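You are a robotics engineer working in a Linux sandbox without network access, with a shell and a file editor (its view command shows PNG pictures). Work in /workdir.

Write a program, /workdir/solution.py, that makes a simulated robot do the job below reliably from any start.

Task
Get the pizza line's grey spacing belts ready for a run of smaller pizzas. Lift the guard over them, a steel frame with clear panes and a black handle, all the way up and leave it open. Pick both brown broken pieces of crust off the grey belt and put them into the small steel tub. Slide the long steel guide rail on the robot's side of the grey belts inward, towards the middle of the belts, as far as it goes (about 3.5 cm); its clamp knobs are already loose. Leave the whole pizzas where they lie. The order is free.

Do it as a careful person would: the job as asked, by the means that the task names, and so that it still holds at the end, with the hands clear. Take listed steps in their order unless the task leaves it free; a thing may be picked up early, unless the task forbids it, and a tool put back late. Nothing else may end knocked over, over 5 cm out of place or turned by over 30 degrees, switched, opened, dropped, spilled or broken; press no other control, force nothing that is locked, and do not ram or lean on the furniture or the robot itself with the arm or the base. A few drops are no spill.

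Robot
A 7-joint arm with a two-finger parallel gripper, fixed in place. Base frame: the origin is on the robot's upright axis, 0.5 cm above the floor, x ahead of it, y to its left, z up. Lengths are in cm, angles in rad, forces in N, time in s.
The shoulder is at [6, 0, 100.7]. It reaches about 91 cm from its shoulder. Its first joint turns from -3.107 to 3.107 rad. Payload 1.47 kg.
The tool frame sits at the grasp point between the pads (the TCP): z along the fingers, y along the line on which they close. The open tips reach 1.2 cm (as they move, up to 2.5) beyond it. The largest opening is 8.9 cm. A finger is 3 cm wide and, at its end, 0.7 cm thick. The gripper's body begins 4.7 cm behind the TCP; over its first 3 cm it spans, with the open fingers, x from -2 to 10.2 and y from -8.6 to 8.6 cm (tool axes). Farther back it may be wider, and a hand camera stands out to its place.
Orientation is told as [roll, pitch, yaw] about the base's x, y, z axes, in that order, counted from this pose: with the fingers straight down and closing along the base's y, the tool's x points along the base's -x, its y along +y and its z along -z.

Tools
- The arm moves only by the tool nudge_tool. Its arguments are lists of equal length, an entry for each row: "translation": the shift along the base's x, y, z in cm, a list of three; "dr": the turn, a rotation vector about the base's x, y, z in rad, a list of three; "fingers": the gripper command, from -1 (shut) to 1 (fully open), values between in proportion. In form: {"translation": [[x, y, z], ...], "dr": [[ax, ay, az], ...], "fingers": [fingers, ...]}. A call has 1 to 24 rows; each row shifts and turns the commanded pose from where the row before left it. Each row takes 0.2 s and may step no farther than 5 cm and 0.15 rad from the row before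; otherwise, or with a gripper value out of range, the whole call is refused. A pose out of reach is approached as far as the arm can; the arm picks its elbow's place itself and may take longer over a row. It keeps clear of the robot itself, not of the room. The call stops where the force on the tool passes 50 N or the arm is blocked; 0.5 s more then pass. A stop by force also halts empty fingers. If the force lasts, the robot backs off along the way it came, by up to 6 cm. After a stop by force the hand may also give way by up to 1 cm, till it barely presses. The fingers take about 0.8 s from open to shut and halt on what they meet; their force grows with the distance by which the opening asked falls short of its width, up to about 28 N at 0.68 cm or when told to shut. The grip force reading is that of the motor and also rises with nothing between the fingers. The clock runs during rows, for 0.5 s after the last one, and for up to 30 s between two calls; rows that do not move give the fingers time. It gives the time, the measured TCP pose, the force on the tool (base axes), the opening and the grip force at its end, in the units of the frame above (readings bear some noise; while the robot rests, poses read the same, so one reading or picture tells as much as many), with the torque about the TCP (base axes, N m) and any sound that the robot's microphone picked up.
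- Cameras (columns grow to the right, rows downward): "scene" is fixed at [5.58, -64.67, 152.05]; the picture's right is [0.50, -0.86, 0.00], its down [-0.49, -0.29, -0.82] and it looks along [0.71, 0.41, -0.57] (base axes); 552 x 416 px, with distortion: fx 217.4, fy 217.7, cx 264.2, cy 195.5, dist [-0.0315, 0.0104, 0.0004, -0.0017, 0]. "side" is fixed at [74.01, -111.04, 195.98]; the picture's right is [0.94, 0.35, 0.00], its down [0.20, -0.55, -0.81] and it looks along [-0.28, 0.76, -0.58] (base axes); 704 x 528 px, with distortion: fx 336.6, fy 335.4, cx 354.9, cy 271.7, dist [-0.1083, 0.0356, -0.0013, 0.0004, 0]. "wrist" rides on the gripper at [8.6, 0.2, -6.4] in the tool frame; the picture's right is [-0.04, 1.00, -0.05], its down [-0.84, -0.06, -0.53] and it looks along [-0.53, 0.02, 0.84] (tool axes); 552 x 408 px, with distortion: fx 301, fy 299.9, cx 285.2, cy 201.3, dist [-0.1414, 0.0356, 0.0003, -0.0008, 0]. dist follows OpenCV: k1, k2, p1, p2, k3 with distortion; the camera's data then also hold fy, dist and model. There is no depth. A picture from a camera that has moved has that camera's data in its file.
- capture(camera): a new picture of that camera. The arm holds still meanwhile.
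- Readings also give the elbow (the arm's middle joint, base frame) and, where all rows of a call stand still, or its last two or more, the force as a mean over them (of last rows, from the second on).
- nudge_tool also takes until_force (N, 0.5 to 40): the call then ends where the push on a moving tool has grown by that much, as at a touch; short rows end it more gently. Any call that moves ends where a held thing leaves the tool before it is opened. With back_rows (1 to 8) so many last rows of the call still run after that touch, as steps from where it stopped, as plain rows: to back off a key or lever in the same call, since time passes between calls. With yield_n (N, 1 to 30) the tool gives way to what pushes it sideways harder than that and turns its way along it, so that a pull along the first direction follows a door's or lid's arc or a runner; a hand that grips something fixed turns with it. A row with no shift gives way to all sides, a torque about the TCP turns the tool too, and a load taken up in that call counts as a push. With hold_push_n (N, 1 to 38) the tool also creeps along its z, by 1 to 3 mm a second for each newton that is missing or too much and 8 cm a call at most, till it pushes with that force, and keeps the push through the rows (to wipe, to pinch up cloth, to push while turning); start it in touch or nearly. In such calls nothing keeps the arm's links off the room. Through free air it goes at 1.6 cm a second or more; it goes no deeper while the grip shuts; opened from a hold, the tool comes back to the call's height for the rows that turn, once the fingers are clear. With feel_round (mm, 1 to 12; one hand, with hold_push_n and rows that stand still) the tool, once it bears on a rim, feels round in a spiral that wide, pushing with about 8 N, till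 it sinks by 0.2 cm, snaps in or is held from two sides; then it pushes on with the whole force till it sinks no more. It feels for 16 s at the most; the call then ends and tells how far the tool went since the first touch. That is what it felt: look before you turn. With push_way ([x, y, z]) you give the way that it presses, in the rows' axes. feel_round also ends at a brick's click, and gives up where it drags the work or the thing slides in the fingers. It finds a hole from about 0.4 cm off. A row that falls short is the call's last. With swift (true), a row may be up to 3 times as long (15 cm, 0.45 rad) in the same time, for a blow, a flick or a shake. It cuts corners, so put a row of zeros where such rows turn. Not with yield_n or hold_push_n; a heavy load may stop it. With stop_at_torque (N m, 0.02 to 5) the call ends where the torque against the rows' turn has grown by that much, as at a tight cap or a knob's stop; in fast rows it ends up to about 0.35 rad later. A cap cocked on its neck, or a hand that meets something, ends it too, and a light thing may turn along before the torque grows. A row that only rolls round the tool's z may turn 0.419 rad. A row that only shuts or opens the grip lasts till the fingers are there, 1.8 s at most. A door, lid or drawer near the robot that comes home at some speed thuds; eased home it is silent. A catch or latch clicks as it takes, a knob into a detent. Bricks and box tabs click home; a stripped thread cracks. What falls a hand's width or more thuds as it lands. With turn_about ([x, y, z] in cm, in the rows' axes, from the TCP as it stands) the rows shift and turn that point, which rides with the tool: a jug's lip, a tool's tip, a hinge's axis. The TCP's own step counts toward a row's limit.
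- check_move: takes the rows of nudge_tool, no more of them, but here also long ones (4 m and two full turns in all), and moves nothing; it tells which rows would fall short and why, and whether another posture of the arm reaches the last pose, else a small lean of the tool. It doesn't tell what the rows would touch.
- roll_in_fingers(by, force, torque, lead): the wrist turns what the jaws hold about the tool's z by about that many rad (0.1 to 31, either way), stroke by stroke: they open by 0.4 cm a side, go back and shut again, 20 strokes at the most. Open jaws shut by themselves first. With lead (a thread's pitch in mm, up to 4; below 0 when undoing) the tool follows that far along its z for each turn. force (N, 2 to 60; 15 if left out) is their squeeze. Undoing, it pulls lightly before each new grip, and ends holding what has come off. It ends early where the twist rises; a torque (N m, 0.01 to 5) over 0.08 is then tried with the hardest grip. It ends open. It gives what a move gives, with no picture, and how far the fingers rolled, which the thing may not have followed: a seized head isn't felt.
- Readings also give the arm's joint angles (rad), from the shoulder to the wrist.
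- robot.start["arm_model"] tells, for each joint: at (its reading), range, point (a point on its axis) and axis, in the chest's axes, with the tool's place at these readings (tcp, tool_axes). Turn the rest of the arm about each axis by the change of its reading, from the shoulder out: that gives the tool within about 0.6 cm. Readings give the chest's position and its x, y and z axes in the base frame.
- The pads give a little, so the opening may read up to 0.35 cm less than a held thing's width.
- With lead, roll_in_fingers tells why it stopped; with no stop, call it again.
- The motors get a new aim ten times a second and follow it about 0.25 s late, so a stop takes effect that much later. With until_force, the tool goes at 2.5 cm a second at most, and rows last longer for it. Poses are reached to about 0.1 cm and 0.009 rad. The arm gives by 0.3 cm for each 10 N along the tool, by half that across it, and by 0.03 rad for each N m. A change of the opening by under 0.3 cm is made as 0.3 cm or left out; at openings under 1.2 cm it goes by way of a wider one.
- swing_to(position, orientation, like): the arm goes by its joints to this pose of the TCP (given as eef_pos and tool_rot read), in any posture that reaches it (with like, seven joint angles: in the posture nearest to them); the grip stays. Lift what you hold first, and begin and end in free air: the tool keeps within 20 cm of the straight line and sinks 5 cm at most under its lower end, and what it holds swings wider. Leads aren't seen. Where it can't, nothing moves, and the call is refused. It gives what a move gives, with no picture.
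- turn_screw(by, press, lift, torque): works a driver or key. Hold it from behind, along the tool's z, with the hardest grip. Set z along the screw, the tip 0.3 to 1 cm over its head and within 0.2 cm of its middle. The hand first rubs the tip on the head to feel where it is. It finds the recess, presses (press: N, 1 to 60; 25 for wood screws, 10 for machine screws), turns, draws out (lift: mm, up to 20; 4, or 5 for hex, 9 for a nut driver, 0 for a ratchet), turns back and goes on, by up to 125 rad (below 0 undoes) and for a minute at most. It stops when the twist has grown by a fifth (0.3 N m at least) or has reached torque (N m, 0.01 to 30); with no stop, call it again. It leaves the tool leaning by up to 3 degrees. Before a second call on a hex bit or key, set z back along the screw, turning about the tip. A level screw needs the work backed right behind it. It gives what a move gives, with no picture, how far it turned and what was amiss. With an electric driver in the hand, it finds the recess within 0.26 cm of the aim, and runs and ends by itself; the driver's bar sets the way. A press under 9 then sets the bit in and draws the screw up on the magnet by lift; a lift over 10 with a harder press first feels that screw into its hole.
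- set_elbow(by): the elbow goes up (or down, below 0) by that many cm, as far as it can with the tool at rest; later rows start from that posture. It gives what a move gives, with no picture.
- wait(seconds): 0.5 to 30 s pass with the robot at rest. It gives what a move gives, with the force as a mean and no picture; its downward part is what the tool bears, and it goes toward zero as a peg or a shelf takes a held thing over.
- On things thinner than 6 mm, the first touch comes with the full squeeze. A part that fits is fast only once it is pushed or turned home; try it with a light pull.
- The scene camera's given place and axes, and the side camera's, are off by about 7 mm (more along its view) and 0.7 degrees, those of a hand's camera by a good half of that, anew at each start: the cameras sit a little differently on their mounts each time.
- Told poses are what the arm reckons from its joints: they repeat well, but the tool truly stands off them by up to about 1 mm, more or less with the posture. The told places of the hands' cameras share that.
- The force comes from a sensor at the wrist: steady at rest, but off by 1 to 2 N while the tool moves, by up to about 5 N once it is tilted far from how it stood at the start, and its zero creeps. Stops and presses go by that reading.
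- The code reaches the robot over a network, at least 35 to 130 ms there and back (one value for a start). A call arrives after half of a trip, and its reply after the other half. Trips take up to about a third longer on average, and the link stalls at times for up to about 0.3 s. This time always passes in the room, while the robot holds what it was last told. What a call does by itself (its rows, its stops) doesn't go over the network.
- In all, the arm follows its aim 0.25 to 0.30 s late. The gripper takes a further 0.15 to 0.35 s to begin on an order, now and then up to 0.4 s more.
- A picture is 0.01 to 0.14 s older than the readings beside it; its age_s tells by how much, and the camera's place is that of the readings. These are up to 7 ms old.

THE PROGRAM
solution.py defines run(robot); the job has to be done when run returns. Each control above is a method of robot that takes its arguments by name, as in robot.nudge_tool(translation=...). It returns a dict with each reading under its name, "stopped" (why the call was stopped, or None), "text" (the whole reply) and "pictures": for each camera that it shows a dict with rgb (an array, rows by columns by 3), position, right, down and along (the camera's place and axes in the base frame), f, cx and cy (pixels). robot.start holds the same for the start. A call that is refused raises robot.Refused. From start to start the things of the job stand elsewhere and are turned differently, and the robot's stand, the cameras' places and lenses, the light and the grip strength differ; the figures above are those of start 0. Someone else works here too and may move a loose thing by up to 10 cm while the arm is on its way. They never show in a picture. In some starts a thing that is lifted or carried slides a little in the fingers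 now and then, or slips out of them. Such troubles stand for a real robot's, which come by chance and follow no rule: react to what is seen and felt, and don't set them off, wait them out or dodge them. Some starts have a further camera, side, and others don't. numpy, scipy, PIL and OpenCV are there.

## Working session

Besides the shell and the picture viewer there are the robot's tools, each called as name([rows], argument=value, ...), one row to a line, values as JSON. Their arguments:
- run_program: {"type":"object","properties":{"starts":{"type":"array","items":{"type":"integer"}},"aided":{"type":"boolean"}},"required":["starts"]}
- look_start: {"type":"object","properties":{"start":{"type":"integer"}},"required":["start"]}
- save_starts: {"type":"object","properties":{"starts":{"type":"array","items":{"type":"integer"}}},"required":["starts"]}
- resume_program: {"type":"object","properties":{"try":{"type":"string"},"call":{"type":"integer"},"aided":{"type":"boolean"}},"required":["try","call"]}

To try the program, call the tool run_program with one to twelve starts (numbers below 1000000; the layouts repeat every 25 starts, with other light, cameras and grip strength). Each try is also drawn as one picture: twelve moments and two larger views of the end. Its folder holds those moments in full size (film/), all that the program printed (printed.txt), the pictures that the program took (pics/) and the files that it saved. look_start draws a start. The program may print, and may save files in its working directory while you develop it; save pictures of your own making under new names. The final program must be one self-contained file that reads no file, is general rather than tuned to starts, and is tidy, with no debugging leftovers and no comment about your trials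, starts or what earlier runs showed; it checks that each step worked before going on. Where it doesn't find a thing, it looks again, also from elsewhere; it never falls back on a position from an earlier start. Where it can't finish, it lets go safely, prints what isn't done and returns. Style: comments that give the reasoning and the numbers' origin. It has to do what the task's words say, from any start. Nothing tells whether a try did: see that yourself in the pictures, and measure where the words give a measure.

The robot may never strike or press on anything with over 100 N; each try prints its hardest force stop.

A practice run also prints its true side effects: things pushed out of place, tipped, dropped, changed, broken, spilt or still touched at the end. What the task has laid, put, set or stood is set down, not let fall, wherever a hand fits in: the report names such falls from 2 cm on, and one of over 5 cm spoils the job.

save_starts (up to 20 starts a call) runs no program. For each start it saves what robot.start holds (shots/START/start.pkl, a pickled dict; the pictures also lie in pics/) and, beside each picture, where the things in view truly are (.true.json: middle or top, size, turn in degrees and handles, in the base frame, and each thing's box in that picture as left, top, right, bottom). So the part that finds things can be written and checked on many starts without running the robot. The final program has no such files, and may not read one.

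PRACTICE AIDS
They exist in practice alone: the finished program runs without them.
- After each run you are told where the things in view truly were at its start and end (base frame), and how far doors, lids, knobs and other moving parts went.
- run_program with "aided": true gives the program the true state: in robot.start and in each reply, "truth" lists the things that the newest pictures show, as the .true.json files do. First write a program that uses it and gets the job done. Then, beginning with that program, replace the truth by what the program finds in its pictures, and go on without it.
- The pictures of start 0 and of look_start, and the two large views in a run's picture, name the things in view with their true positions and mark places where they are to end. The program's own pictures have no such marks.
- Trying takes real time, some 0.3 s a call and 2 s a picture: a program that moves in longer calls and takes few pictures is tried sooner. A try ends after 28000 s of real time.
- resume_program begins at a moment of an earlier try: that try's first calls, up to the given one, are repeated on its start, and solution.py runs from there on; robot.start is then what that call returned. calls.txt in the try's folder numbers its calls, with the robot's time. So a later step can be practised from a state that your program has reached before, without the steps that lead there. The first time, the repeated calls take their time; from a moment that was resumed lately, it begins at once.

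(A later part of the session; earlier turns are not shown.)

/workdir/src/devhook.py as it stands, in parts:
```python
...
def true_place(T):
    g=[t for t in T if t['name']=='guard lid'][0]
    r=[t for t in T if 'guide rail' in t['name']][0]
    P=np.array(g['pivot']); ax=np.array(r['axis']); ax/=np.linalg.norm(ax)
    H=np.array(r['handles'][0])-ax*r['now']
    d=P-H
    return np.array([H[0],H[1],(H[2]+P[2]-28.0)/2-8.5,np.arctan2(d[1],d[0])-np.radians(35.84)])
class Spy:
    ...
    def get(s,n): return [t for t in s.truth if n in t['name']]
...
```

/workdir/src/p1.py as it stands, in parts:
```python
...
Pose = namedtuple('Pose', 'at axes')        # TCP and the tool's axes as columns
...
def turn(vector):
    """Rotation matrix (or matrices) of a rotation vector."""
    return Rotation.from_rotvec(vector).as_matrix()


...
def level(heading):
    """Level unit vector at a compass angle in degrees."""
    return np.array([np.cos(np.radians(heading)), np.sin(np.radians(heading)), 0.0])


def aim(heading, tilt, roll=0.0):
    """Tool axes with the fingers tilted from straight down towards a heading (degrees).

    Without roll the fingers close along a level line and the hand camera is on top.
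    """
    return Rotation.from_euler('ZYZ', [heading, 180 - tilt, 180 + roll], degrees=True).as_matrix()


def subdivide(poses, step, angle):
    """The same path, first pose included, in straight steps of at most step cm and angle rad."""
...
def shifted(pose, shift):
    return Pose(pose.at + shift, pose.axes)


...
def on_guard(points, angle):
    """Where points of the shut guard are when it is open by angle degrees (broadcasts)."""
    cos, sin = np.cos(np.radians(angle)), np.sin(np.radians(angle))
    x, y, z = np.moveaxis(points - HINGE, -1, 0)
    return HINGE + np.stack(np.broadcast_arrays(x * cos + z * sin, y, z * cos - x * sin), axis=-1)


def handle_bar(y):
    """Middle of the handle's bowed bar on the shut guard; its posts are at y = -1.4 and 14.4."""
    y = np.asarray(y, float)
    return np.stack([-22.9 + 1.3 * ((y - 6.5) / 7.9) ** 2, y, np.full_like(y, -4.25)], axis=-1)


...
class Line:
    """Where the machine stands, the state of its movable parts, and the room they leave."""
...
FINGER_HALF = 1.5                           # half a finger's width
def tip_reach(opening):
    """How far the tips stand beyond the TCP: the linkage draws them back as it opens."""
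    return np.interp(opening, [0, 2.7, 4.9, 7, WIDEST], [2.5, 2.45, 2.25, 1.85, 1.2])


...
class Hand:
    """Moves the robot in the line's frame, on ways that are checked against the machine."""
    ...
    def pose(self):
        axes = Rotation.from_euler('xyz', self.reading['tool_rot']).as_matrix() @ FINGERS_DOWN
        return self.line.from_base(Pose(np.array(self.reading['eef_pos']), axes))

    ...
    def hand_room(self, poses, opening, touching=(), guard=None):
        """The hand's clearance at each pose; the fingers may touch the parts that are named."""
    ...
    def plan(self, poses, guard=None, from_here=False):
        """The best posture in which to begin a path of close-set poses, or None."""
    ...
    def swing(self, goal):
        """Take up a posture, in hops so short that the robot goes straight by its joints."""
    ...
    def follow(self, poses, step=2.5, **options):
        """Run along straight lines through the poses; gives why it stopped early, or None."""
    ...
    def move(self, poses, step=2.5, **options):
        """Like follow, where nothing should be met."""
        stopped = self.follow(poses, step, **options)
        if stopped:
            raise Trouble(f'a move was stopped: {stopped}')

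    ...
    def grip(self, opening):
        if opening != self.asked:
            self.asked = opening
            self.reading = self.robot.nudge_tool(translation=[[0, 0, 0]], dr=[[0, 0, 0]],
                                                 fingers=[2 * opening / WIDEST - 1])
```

View /workdir/tmp/a.png

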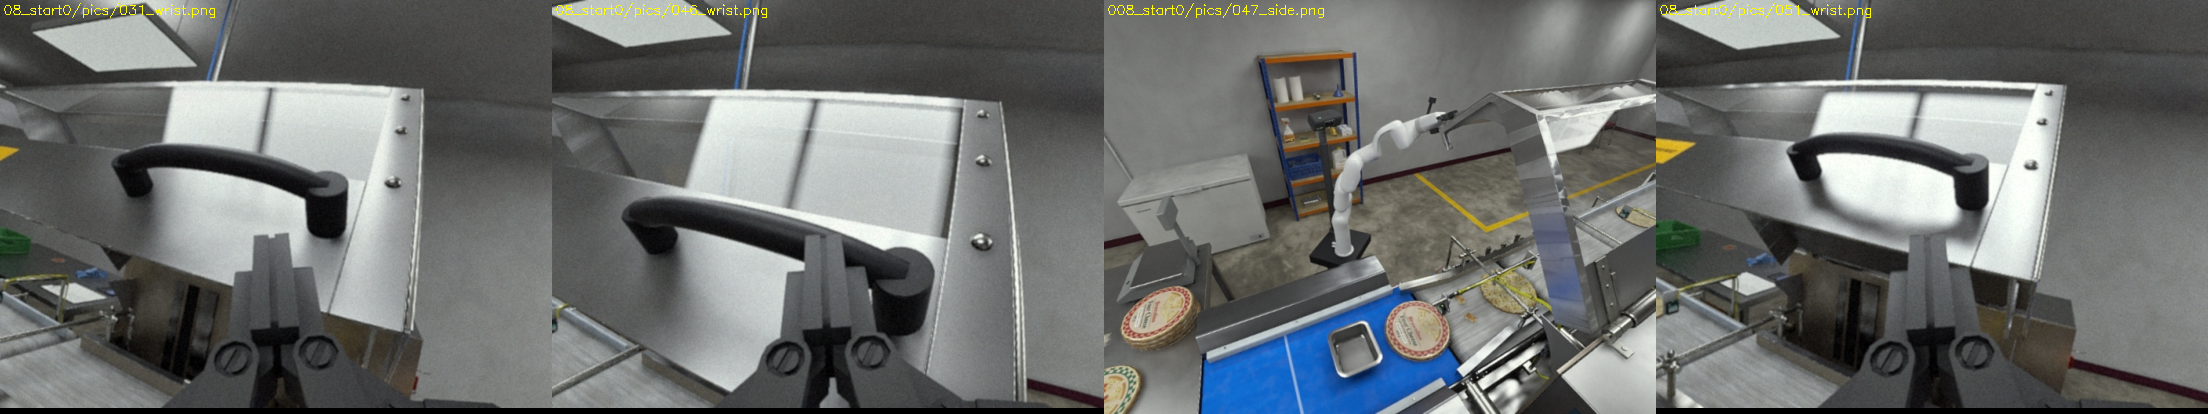

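```bash
cd /workdir; cat > ex5.py <<'E'
def run(robot):
    robot=Spy(robot); line=Line(true_place(robot.truth)); hand=Hand(robot,line)
    a0=robot.get('guard')[0]['now']; line.guard=(a0,a0)
    line.pizzas=[np.array([17.,-37,0]),np.array([19.,15,0])]
    def fork(a,side,first,top,back=0.7):
        rel=np.interp(a,[0,top-4],[first,50]); side=np.interp(a,[20,top],[side,30])
        R=turn(Y*np.radians(a-rel))@aim(side,90,-90)
        return Pose(on_guard(handle_bar(3.5),a)-R[:,2]*back,R)
    best=None
    for top in (52,51,50,49,48,47,46):
        A=np.linspace(a0,top,32)
        for side,first in itertools.product((10,),(-40,-15)):
            poses=[fork(a0,side,first,top,b) for b in (8,6,4,2)]+[fork(a,side,first,top) for a in A]; G=[a0]*4+list(A)
            hr=hand.hand_room(poses,3.0,guard=G).min(); p=hand.plan(poses,G)
            if p and (best is None or p.merit>best[0].merit): best=(p,poses,(side,first,top)); print(top,hr,p)
        if best: break
    p,poses,par=best
    hand.swing(p.joints); hand.grip(4.5); hand.move(poses[:5],until_force=6); hand.grip(3.0)
    hand.move(poses[5:-4]); hand.move(poses[-4:],until_force=15)
    hand.move([fork(top,*par,10)]); robot.wait(seconds=3);robot.capture(camera='wrist')
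    a=robot.get('guard')[0]['now']; line.guard=(a,a)
    w=2.7; hand.grip(w)
    for tilt,pt in ((60,(10.75,0,-8.7)),(50,(10.75,0,-8.7)),(20,(8.55,0,-10)),(30,(6,0,-11.4))):
        R=aim(15,tilt); low=FINGER_HALF*np.sin(np.radians(tilt))+tip_reach(w)*np.cos(np.radians(tilt))
        at=np.array([18.9,-17.5,0])-(R@pt)*[1,1,0]+Z*(low+.35)
        if tilt==30:
            R2=aim(15,12);S=Pose(at-level(15)*9+Z*.2,R2); mid=[Pose(at-level(15)*5.5,R2)]
        else: S=Pose(at-level(15)*6,R); mid=[]
        poses=subdivide([shifted(S,-level(15)*2+Z*4),S]+mid+[Pose(at,R)],1,.05)
        p=hand.plan(poses); print(tilt,hand.hand_room(poses,w,('belts',)),p)
        if not p: continue
        hand.swing(p.joints); hand.move([shifted(S,Z*.6)],until_force=4)
        hand.follow([shifted(S,-Z*1.5)],step=.1,until_force=1.5)
        print('belt touch',tilt,hand.pose.at,'model',low)
        hand.move([S])
        print(hand.follow(mid+[Pose(at,R)],step=.3,until_force=2),hand.pose.at-at,hand.force)
        st=hand.follow([shifted(hand.pose,Z*3)],step=.1,until_force=2)
        print('rod touch',tilt,bool(st),hand.pose.at,'over model belt touch',hand.pose.at[2]-low,'model room',hand.hand_room([hand.pose],w,('belts',)),hand.force)
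        robot.capture(camera='scene')
        hand.move([Pose(at,R)]); hand.move(mid+[S],step=1); hand.move([poses[0]])
    # rail
    hand.grip(0)
    R=aim(10,15); S=Pose(np.array([-6.,-7,4.8]),R)
    poses=subdivide([shifted(S,Z*6-Y*8),shifted(S,-Y*8),shifted(S,X*7-Y*8)],1,.05)
    p=hand.plan(poses); print(hand.hand_room(poses,0,('rail',)),p)
    hand.swing(p.joints); hand.move([shifted(S,-Y*8)],until_force=4); robot.capture(camera='wrist')
    for i in range(18):
        if hand.follow([shifted(hand.pose,X*.5)],step=.25,until_force=20): break
    hand.move([shifted(hand.pose,-X*2)]); hand.move([poses[0]]); robot.capture(camera='wrist')
E
cat src/p1.py src/devhook.py ex5.py > solution.py
```

```text
(no output)
```

run_program(starts=[12], aided=true)

```text
start 12: the program crashed; ended at 39 s after 16 calls; force stops 0; side effects: none; picture: runs/009_start12/film.png
truly, at the start (base frame, cm): guard lid middle [109.1, 11.8, 116.2], turned to -0.0 degrees (shut 0.0, open 52.0); piece of crust middle [69.2, -25.3, 91.4]; scrap tub middle [28.5, -63.7, 94.7], turned -107.0 degrees; piece of crust middle [75.1, -34.6, 91.3]; aisle side guide rail middle [93.4, 12.4, 97.6], slid to 0.0 (shut 0.0, open 3.5); aisle side entry clamp knob middle [69.5, -8.7, 107.6], turned to 180.0 degrees (shut 0.0, open 180.0)
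truly, at the end (base frame, cm): guard lid middle [109.1, 11.8, 116.2], turned to 0.0 degrees (shut 0.0, open 52.0); piece of crust middle [69.2, -25.3, 91.4]; scrap tub middle [28.5, -63.7, 94.7], turned -107.0 degrees; piece of crust middle [75.1, -34.6, 91.3]; aisle side guide rail middle [93.4, 12.4, 97.6], slid to 0.0 (shut 0.0, open 3.5)
truly, parts that move: guard lid turns from 0 (shut) to 52 (open) degrees: -0 at the start, -0 to -0 on the way, 0 at the end; aisle side guide rail slides from 0 (shut) to 35 (open) mm: 0 at the start, 0 to 0 on the way, 0 at the end; aisle side entry clamp knob turns from 0 (shut) to 180 (open) degrees: 180 at the start, 180 to 180 on the way, 180 at the end; first air knob turns from 0 (shut) to 270 (open) degrees: 180 at the start, 180 to 180 on the way, 180 at the end
50 0.7176850987808606 Plan(merit=np.float64(4.022805688954401), room=np.float64(5.43537427467369), joints=array([ 0.64, -0.04, -0.07,  2.43, -1.29,  0.84,  0.71]))
60 [2.73 2.15 1.65 1.4  1.49 1.08 1.1  1.15 1.21 1.31 0.94 0.46 0.31] Plan(merit=np.float64(3.995453629424843), room=np.float64(4.525288160538344), joints=array([ 0.38,  0.67, -1.22,  2.06, -0.88, -0.58,  1.28]))
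Traceback (most recent call last):
  File "solution.py", line 552, in run
    hand.swing(p.joints); hand.move([shifted(S,Z*.6)],until_force=4)
    ~~~~~~~~~~^^^^^^^^^^
  File "solution.py", line 426, in swing
    for corner in self.route(goal):
                  ~~~~~~~~~~^^^^^^
  File "solution.py", line 417, in route
    raise Trouble('no clear way for the arm')
<run_path>.Trouble: no clear way for the arm
```

```bash
cd /workdir && ls && cat src/p1.py
```

```text
ba.py
ba2.py
ba3.py
dev.py
ex1.py
ex2.py
ex3.py
ex4.py
ex5.py
lib0.py
mont.py
off.py
ortho.py
pics
runs
shots
solution.py
src
start0
summ.py
summ2.py
summ3.py
t1.py
t2.py
t3.py
t4.py
t5.py
t6.py
t7.py
t8.py
tmp
"""Get the pizza line ready: open the guard, clear the two crusts, slide the rail in.

The line is one rigid machine, so the program first finds where it stands and then works in
the line's own frame (cm):
    x  across the belts, away from the robot; 0 at the post that carries the guide rail
    y  along the belts, from the blue belt towards the guard; 0 at the same post
    z  up; 0 on the belts
The machine's and the hand's dimensions were measured by triangulation with the robot's cameras.
Whatever can stand differently (the machine, guard, rail, crusts, tub, pizzas) is looked for.
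"""
import itertools
from collections import namedtuple

import cv2
import numpy as np
from scipy import ndimage
from scipy.optimize import least_squares
from scipy.spatial.transform import Rotation


class Trouble(Exception):
    """A step did not work; the message says what was seen or felt."""


# ------------------------------------------------------------------------------------ geometry

Pose = namedtuple('Pose', 'at axes')        # TCP and the tool's axes as columns
X, Y, Z = np.eye(3)
FINGERS_DOWN = np.diag([-1.0, 1.0, -1.0])   # the tool's axes where tool_rot reads zero


def turn(vector):
    """Rotation matrix (or matrices) of a rotation vector."""
    return Rotation.from_rotvec(vector).as_matrix()


def turn_between(first, second):
    """Rotation vector (or vectors) that takes the first axes to the second."""
    return Rotation.from_matrix(second @ np.swapaxes(first, -1, -2)).as_rotvec()


def length(vectors):
    return np.linalg.norm(vectors, axis=-1)


def unit(vectors):
    return vectors / length(vectors)[..., None]


def bearing(vector):
    """Compass angle of a vector in degrees."""
    return np.degrees(np.arctan2(vector[1], vector[0]))


def level(heading):
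    """Level unit vector at a compass angle in degrees."""
    return np.array([np.cos(np.radians(heading)), np.sin(np.radians(heading)), 0.0])


def aim(heading, tilt, roll=0.0):
    """Tool axes with the fingers tilted from straight down towards a heading (degrees).

    Without roll the fingers close along a level line and the hand camera is on top.
    """
    return Rotation.from_euler('ZYZ', [heading, 180 - tilt, 180 + roll], degrees=True).as_matrix()


def subdivide(poses, step, angle):
    """The same path, first pose included, in straight steps of at most step cm and angle rad."""
    fine = [poses[0]]
    for first, second in zip(poses, poses[1:]):
        shift, spin = second.at - first.at, turn_between(first.axes, second.axes)
        count = int(max(length(shift) / step, length(spin) / angle)) + 1
        fine += [Pose(first.at + shift * part, turn(spin * part) @ first.axes)
                 for part in np.arange(1, count + 1) / count]
    return fine


def shifted(pose, shift):
    return Pose(pose.at + shift, pose.axes)


class Solid:
    """A box whose edges along one of its axes may be rounded, up to a full cylinder."""

    def __init__(self, xs, ys, zs, radius=0.0, along=2, origin=(0, 0, 0), axes=np.eye(3)):
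        spans = np.array([xs, ys, zs], float)
        order = [(along + 1) % 3, (along + 2) % 3, along]
        self.middle = origin + axes @ spans.mean(axis=1)
        self.half = (np.ptp(spans, axis=1) / 2)[order] - [radius, radius, 0]
        self.axes, self.radius = axes[:, order], radius

    def distance(self, points):
        """Signed distance of points from the surface, below zero inside."""
        def corner(a, b):
            return np.hypot(np.maximum(a, 0), np.maximum(b, 0)) + np.minimum(np.maximum(a, b), 0)
        out = np.abs((points - self.middle) @ self.axes) - self.half
        return corner(corner(out[..., 0], out[..., 1]) - self.radius, out[..., 2])


# --------------------------------------------------------------------------------- the machine

BELT_HEIGHT = 90.0                          # over the base; the stand differs by about 1 cm
HINGE = np.array([61.35, 0.0, 36.5])        # the guard turns about y through this point
GUARD_OPEN = 52.0                           # degrees from shut to its stop
RAIL_TRAVEL = 3.5                           # from the task
RAIL_TOP, RAIL_OUTER, RAIL_INNER = 4.6, -1.3, 2.1
RAIL_KINK, RAIL_FLARE = -9.5, 9.0           # before this y the rail flares out by 9 degrees
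PIZZA_RADIUS, PIZZA_TOP = 14.2, 2.1
TUB_HALF, TUB_HEIGHT, TUB_CORNER = np.array([9.6, 8.45]), 7.7, 3.0   # outside of its rim

FIXED_PARTS = {
    'belts': [Solid((-9, 48), (-150, 130), (-90, 0))],
    'frame': [
        Solid((-15, -9), (-38, 130), (-90, -6)),                # beam beside the grey belts
        Solid((-21, -12), (-6, 20), (-30, -14)),                # air knobs and their hoses
        Solid((-9, -5), (-150, -37.6), (0, 3.9)),               # white guides of the blue belt
        Solid((39, 70), (-150, -37.6), (0, 3.9)),
        Solid((-30.4, -8.4), (-150, -37.6), (-21, 9), 6, 1),    # covers beside the blue belt
        Solid((43, 66), (-150, -37.6), (-21, 9), 6, 1),
        Solid((35, 46), (-36, 130), (0, RAIL_TOP)),             # far guide rail
        Solid((58, 100), (-25, 130), (-90, 40)),                # control cabinet
        Solid((-14.4, 48), (1.5, 3.3), (13.7, 15.5), 0.9, 0),   # cross rod and its upright
        Solid((-14.5, -12.3), (1.4, 3.6), (-10, 15.5), 1.1),
        Solid((17.6, 20.4), (0.8, 3.6), (10.8, 21), 1.4),       # clamp of the sensor rod
        Solid((18.1, 19.7), (-33.4, 45), (16.9, 18.5), 0.8, 1),  # sensor rod and its cable
        Solid((18.1, 19.7), (-27, 3), (18.4, 20.2), 0.8, 1),
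        Solid((16.5, 22), (-29.3, -25.8), (9.5, 20)),           # laser eye on its plate
    ]}
GUARD_PARTS = [                                                 # as it stands when shut
    Solid((-19, -15), (-6.8, 95), (-10.6, 22)),                 # front
    Solid((0, 18.5), (-6.8, 95), (-9, 0), origin=(-19, 0, 22), axes=turn(-Y * np.pi / 4)),
    Solid((-6, 60), (-6.8, 95), (23, 35.5)),                    # roof with its end plates
    Solid((-17, -8), (-7, 0), (-10, -5)),                       # tongue of the safety switch
]


def on_guard(points, angle):
    """Where points of the shut guard are when it is open by angle degrees (broadcasts)."""
    cos, sin = np.cos(np.radians(angle)), np.sin(np.radians(angle))
    x, y, z = np.moveaxis(points - HINGE, -1, 0)
    return HINGE + np.stack(np.broadcast_arrays(x * cos + z * sin, y, z * cos - x * sin), axis=-1)


def handle_bar(y):
    """Middle of the handle's bowed bar on the shut guard; its posts are at y = -1.4 and 14.4."""
    y = np.asarray(y, float)
    return np.stack([-22.9 + 1.3 * ((y - 6.5) / 7.9) ** 2, y, np.full_like(y, -4.25)], axis=-1)


Tub = namedtuple('Tub', 'at heading scale')
Crust = namedtuple('Crust', 'at heading length width')          # at: on the surface beneath it


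class Line:
    """Where the machine stands, the state of its movable parts, and the room they leave."""

    def __init__(self, place):
        self.move_to(place)
        self.guard = (0.0, 15.0)            # least and greatest angle that it may be open by
        self.rail = 0.0
        self.tub = None
        self.pizzas = []

    def move_to(self, place):
        """place: the frame's origin (x, y, z) and its turn (rad) in the robot's base frame."""
        self.place = np.array(place, float)
        self.origin, self.axes = self.place[:3], turn(Z * self.place[3])

    def from_base(self, pose):
        return Pose((pose.at - self.origin) @ self.axes, self.axes.T @ pose.axes)

    def to_base(self, pose):
        return Pose(self.origin + self.axes @ pose.at, self.axes @ pose.axes)

    def parts(self):
        base = self.from_base(Pose(np.zeros(3), np.eye(3)))
        on_base = dict(origin=base.at, axes=base.axes)
        slid = X * self.rail
        parts = dict(
            FIXED_PARTS,
            stand=[Solid((-13.5, -5.5), (12.5, 20.5), (70, 150), 4, **on_base),     # camera mast
                   Solid((-16, 2), (6, 27), (148, 162), **on_base),
                   Solid((-18, 24), (-20, 24), (0, 75), **on_base),                 # plate
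                   Solid((-1, 13), (-7, 7), (75, 88), 7, **on_base)],               # arm's foot
            rail=[Solid((RAIL_OUTER, RAIL_INNER), (RAIL_KINK, 100), (0, RAIL_TOP), origin=slid),
                  Solid((RAIL_OUTER, RAIL_INNER), (-26.2, 0), (0, RAIL_TOP),
                        origin=slid + Y * RAIL_KINK, axes=turn(-Z * np.radians(RAIL_FLARE)))],
            clamp=[Solid((-1, 1.2), (-1, 1.2), (0, 14), 1.1, origin=slid),
                   Solid((-2, 2.4), (-3.4, 5), (12.5, 19.5), origin=slid)],
            pizza=[Solid((-PIZZA_RADIUS, PIZZA_RADIUS), (-PIZZA_RADIUS, PIZZA_RADIUS),
                         (0, PIZZA_TOP), PIZZA_RADIUS, origin=middle) for middle in self.pizzas])
        if self.tub is None:                # until it is seen it may be anywhere on the blue belt
            parts['tub'] = [Solid((-7, 41), (-110, -48), (0, 8.2))]
        else:                               # four walls, as thick as the rim and the draft
            (a, b), top = TUB_HALF * self.tub.scale, (0, TUB_HEIGHT * self.tub.scale)
            on_tub = dict(origin=self.tub.at, axes=turn(Z * np.radians(self.tub.heading)))
            parts['tub'] = [wall for s in (-1, 1) for wall in (
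                Solid((s * (a - 1.8), s * a), (-b, b), top, **on_tub),
                Solid((-a, a), (s * (b - 1.8), s * b), top, **on_tub))]
        return parts

    def distance(self, points, without=(), guard=None):
        """Distance of points from the nearest part; guard may give one angle for each point."""
        solids = [solid for name, part in self.parts().items() if name not in without
                  for solid in part]
        nearest = np.min([solid.distance(points) for solid in solids], axis=0)
        angles = np.linspace(*self.guard, 1 + int(np.ptp(self.guard) / 3))
        for angle in angles if guard is None else [guard]:
            as_if_shut = on_guard(points, -angle)
            nearest = np.min([nearest] + [s.distance(as_if_shut) for s in GUARD_PARTS], axis=0)
        return nearest


# ---------------------------------------------------------------------------- the arm and hand

WIDEST = 8.9
FINGER_HALF = 1.5                           # half a finger's width


def tip_reach(opening):
    """How far the tips stand beyond the TCP: the linkage draws them back as it opens."""
    return np.interp(opening, [0, 2.7, 4.9, 7, WIDEST], [2.5, 2.45, 2.25, 1.85, 1.2])


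def hand_balls(opening):
    """The fingers and the rest of the hand as balls: rows of x, y, z, radius in tool axes."""
    pad, tip, both = opening / 2, tip_reach(opening), (-1, 1)
    fingers = [(x, s * (pad + 0.35), z, 0.4) for x in (-1.2, 0, 1.2) for s in both
               for z in (tip - 0.3, 0.5)]
    fingers += [(x, s * (pad + 0.6), -1.2, 0.7) for x in (-0.9, 0.9) for s in both]
    body = [(0, s * (pad + 1.8), -3.0, 1.4) for s in both]                          # linkage
    body += [(0, s * (0.8 * pad + 4.1), -4.9, 1.1) for s in both]
    body += [(0, y, -6.6, 2.3) for y in (-3.2, 0, 3.2)]                             # housing
    body += [(0, s * y, z, r) for s in both for y, z, r in ((2.5, -9.3, 2.9), (1.6, -12, 3.4))]
    body += [(0, 0, z, 3.9) for z in np.arange(-26, -13, 2)]                        # wrist
    body += [(0, -4.4, -16, 1.3)]                                                   # plug
    body += [(-5.1, s, z, 0.8) for s in both for z in (-9, -11.3)]                  # back block
    body += [(x, s * 0.9, z, 0.5) for s in both                                     # camera
             for x, z in ((9.45, -7.15), (10.3, -8.6), (8.65, -9.55), (7.8, -8.1))]
    body += [(9.05, 0, -8.35, 1.3)]
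    body += [(3.6 + 0.85 * k, 0, -12.2 + 0.55 * k, 0.65) for k in range(6)]         # its strut
    return np.array(fingers), np.array(body)


class Arm:
    """Kinematics from robot.start['arm_model'], for many postures at once."""

    def __init__(self, start, line):
        model, chest = start['arm_model'], np.array(start['chest position'])
        self.line = line
        self.rest = np.array(model['at'])
        self.points = np.array(model['point']) + chest
        self.axes = unit(np.array(model['axis']))
        self.tool = Pose(np.array(model['tcp']) + chest,
                         Rotation.from_matrix(np.array(model['tool_axes']).T).as_matrix())
        # Stay off the joints' ends, and do not fold the elbow or the wrist onto the arm itself.
        self.low, self.high = np.array(model['range']).T + [[0.08], [-0.08]]
        self.high[3], self.low[5], self.high[5] = 2.85, -1.2, 2.5

    def forward(self, joints):
        """TCPs, tool axes, and a point on and the direction of each joint's axis."""
        base = self.line.from_base(Pose(np.zeros(3), np.eye(3)))
        shift, spin = np.tile(base.at, (len(joints), 1)), np.tile(base.axes, (len(joints), 1, 1))
        points, axes = [], []
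        for point, axis, change in zip(self.points, self.axes, (joints - self.rest).T):
            points.append(shift + spin @ point)
            axes.append(spin @ axis)
            spin = spin @ turn(np.outer(change, axis))
            shift = points[-1] - spin @ point
        return (shift + spin @ self.tool.at, spin @ self.tool.axes,
                np.stack(points, axis=1), np.stack(axes, axis=1))

    def shoulder(self):
        return self.forward(self.rest[None])[2][0, 1]

    def solve(self, joints, pose, rounds):
        """Step postures to a pose by least joint motion, as the robot does along its rows."""
        for done in range(rounds + 1):
            at, tool, points, axes = self.forward(joints)
            error = np.hstack([(pose.at - at) / 30, turn_between(tool, pose.axes)])  # 30 cm ~ 1 rad
            if done == rounds or length(error).max() < 5e-4:
                return joints, length(error) < 3e-3
            slope = np.concatenate([np.cross(axes, at[:, None] - points) / 30, axes], axis=2)
            damped = slope.transpose(0, 2, 1) @ slope + 3e-4 * np.eye(6)
            step = (slope @ np.linalg.solve(damped, error[..., None]))[..., 0]
            step /= np.maximum(1, np.abs(step).max(axis=1, keepdims=True) / 0.4)
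            joints = np.clip(joints + step, self.low, self.high)

    def postures(self, pose, now):
        """Different postures that reach a pose, with the elbow swung to either side."""
        ahead = np.radians(bearing(self.line.to_base(pose).at - self.points[1]))
        seeds = [now] + [[ahead - 0.6 * swing, lean, swing, 1.5, twist, 0.8, roll - twist]
                         for swing in np.linspace(-1.5, 1.5, 9) for lean in (-0.4, 0.6)
                         for twist in (-1.5, 0, 1.5) for roll in (-1.5, 1.5)]
        joints, reached = self.solve(np.clip(seeds, self.low, self.high), pose, 30)
        joints = joints[reached]
        return joints[np.sort(np.unique(np.round(joints / 0.2), axis=0, return_index=True)[1])]

    def trace(self, joints, poses):
        """The joint paths (posture, step, joint) of those postures that can follow the poses."""
        paths = joints[:, None]
        for pose in poses[1:]:
            if not len(paths):
                break
            joints, reached = self.solve(paths[:, -1], pose, 5)
            smooth = np.abs(joints - paths[:, -1]).max(axis=1) < 0.45
            paths = np.concatenate([paths, joints[:, None]], axis=1)[reached & smooth]
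        return paths

    def link_balls(self, joints):
        """The links from the upper arm to the wrist as balls: middles and radii."""
        _, _, points, axes = self.forward(joints)
        shoulder, elbow, wrist = points[:, 1], points[:, 3], points[:, 4]
        upper, elbow_pin, fore, wrist_pin = (axes[:, k] for k in (2, 3, 4, 5))
        heel = wrist - 27 * fore
        rods = [(shoulder + 14 * upper, shoulder + 20 * upper, 6.0, 2),
                (elbow + elbow_pin, elbow - 7 * elbow_pin, 5.2, 3),
                (heel - 7 * elbow_pin, heel, 5.2, 3),
                (heel + 4 * fore, wrist - 15 * fore, 5.0, 3),
                (wrist - 11 * fore - 3.5 * wrist_pin, wrist - 5.5 * wrist_pin, 4.3, 4),
                (wrist - 2.5 * wrist_pin, wrist, 4.2, 2)]
        middles = [a + (b - a) * part for a, b, _, count in rods
                   for part in np.linspace(0, 1, count)]
        return np.stack(middles, axis=1), np.array([r for *_, r, n in rods for _ in range(n)])


Plan = namedtuple('Plan', 'merit room joints')  # room: least clearance; joints: where to begin


class Hand:
    """Moves the robot in the line's frame, on ways that are checked against the machine."""

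    def __init__(self, robot, line):
        self.robot, self.line = robot, line
        self.arm = Arm(robot.start, line)
        self.reading = robot.start
        self.asked = WIDEST                 # the opening last commanded
        self.random = np.random.default_rng(0)

    @property
    def pose(self):
        axes = Rotation.from_euler('xyz', self.reading['tool_rot']).as_matrix() @ FINGERS_DOWN
        return self.line.from_base(Pose(np.array(self.reading['eef_pos']), axes))

    @property
    def joints(self):
        return np.array(self.reading['joint angles'])

    @property
    def opening(self):
        return self.reading['gripper_width']

    @property
    def force(self):
        return np.array(self.reading['wrist_force']) @ self.line.axes

    def hand_room(self, poses, opening, touching=(), guard=None):
        """The hand's clearance at each pose; the fingers may touch the parts that are named."""
        at, axes = np.array([p.at for p in poses]), np.array([p.axes for p in poses])
        guard = None if guard is None else np.asarray(guard)[:, None]
        rooms = []
        for balls, without in zip(hand_balls(opening), (touching, ())):
            middles = at[:, None] + balls[:, :3] @ axes.transpose(0, 2, 1)
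            rooms.append((self.line.distance(middles, without, guard) - balls[:, 3]).min(axis=1))
        return np.minimum(*rooms)

    def arm_room(self, paths, guard=None):
        """The links' clearance at each step of joint paths (path, step, joint)."""
        middles, radii = self.arm.link_balls(paths.reshape(-1, 7))
        middles = middles.reshape(*paths.shape[:2], -1, 3)
        guard = None if guard is None else np.asarray(guard)[:, None]
        return (self.line.distance(middles, guard=guard) - radii).min(axis=2)

    def plan(self, poses, guard=None, from_here=False):
        """The best posture in which to begin a path of close-set poses, or None."""
        first = self.joints[None] if from_here else self.arm.postures(poses[0], self.joints)
        paths = self.arm.trace(first, poses)
        if not len(paths):
            return None
        room = self.arm_room(paths, guard).min(axis=1)
        slack = np.minimum(paths - self.arm.low, self.arm.high - paths).min(axis=(1, 2))
        change = length(paths[:, 0] - self.joints)
        twist = np.abs(paths[:, :, [2, 4]]).mean(axis=(1, 2))
        # Clearance counts up to 4 cm; then come free joints, a plain posture and a short way.
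        merit = np.minimum(room, 4) + 4 * np.minimum(slack, 0.2) - 0.3 * twist - 0.15 * change
        best = np.argmax(merit)
        return Plan(merit[best], room[best], paths[best, 0]) if room[best] > 0.3 else None

    def swing_is_clear(self, first, second):
        """Whether a straight move of the joints keeps 3 cm off, or as far off as its ends."""
        count = int(np.abs(second - first).max() / 0.04) + 3
        path = np.linspace(first, second, count)
        at, axes, points, _ = self.arm.forward(path)
        room = np.minimum(self.hand_room(list(map(Pose, at, axes)), self.opening),
                          self.arm_room(path[None])[0])
        off_itself = length(at - points[:, 1]).min() > 22
        return off_itself and room.min() > min(3, room[0] - 0.2, room[-1] - 0.2)

    def route(self, goal):
        """Postures to swing through: straight if that is clear, else by way of random ones."""
        if self.swing_is_clear(self.joints, goal):
            return [goal]
        ways_out, ways_in = [[self.joints]], [[goal]]
        for spread in np.linspace(0.2, 1.0, 150):
            middle = self.joints + (goal - self.joints) * self.random.random()
            via = np.clip(middle + self.random.normal(0, spread, 7), self.arm.low, self.arm.high)
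            joined = 0
            for ways in (ways_out, ways_in):
                for way in (ways[0], min(ways, key=lambda w: length(w[-1] - via))):
                    if self.swing_is_clear(way[-1], via) and self.is_roomy(via):
                        ways.append(way + [via])
                        joined += 1
                        break
            if joined == 2:
                return ways_out[-1][1:] + ways_in[-1][-2::-1]
        raise Trouble('no clear way for the arm')

    def is_roomy(self, joints):
        at, axes, _, _ = self.arm.forward(joints[None])
        return min(self.hand_room([Pose(at[0], axes[0])], self.opening)[0],
                   self.arm_room(joints[None, None])[0, 0]) > 3.5

    def swing(self, goal):
        """Take up a posture, in hops so short that the robot goes straight by its joints."""
        for corner in self.route(goal):
            hops = int(np.abs(corner - self.joints).max() / 0.7) + 1
            for joints in np.linspace(self.joints, corner, hops + 1)[1:]:
                at, axes, _, _ = self.arm.forward(joints[None])
                pose = self.line.to_base(Pose(at[0], axes[0]))
                angles = Rotation.from_matrix(pose.axes @ FINGERS_DOWN).as_euler('xyz')
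                try:
                    self.reading = self.robot.swing_to(
                        position=pose.at.tolist(), orientation=angles.tolist(),
                        like=joints.tolist())
                except self.robot.Refused as refusal:
                    raise Trouble(f'a swing was refused: {refusal}') from refusal
                if self.reading['stopped']:
                    raise Trouble(f'a swing was stopped: {self.reading["stopped"]}')

    def follow(self, poses, step=2.5, **options):
        """Run along straight lines through the poses; gives why it stopped early, or None."""
        fine = [self.line.to_base(p) for p in subdivide([self.pose, *poses], step, step * 0.04)]
        for begin in range(1, len(fine), 24):
            rows = [self.line.to_base(self.pose)] + fine[begin:begin + 24]
            pairs = list(zip(rows, rows[1:]))
            self.reading = self.robot.nudge_tool(
                translation=[(b.at - a.at).tolist() for a, b in pairs],
                dr=[turn_between(a.axes, b.axes).tolist() for a, b in pairs],
                fingers=[2 * self.asked / WIDEST - 1] * len(pairs), **options)
            if self.reading['stopped']:
                return self.reading['stopped']
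            if length(rows[-1].at - self.reading['eef_pos']) > 1.5:
                return 'the arm fell short'
        return None

    def move(self, poses, step=2.5, **options):
        """Like follow, where nothing should be met."""
        stopped = self.follow(poses, step, **options)
        if stopped:
            raise Trouble(f'a move was stopped: {stopped}')

    def go(self, pose, opening=None):
        """Bring the tool to a pose in free air; False if it is cramped or out of reach."""
        if self.hand_room([pose], max(self.opening, opening or 0))[0] < 2:
            return False
        plan = self.plan([pose])
        if plan is None or plan.room < 1.5:
            return False
        self.swing(plan.joints)
        if opening is not None:
            self.grip(opening)
        return True

    def grip(self, opening):
        if opening != self.asked:
            self.asked = opening
            self.reading = self.robot.nudge_tool(translation=[[0, 0, 0]], dr=[[0, 0, 0]],
                                                 fingers=[2 * opening / WIDEST - 1])
```

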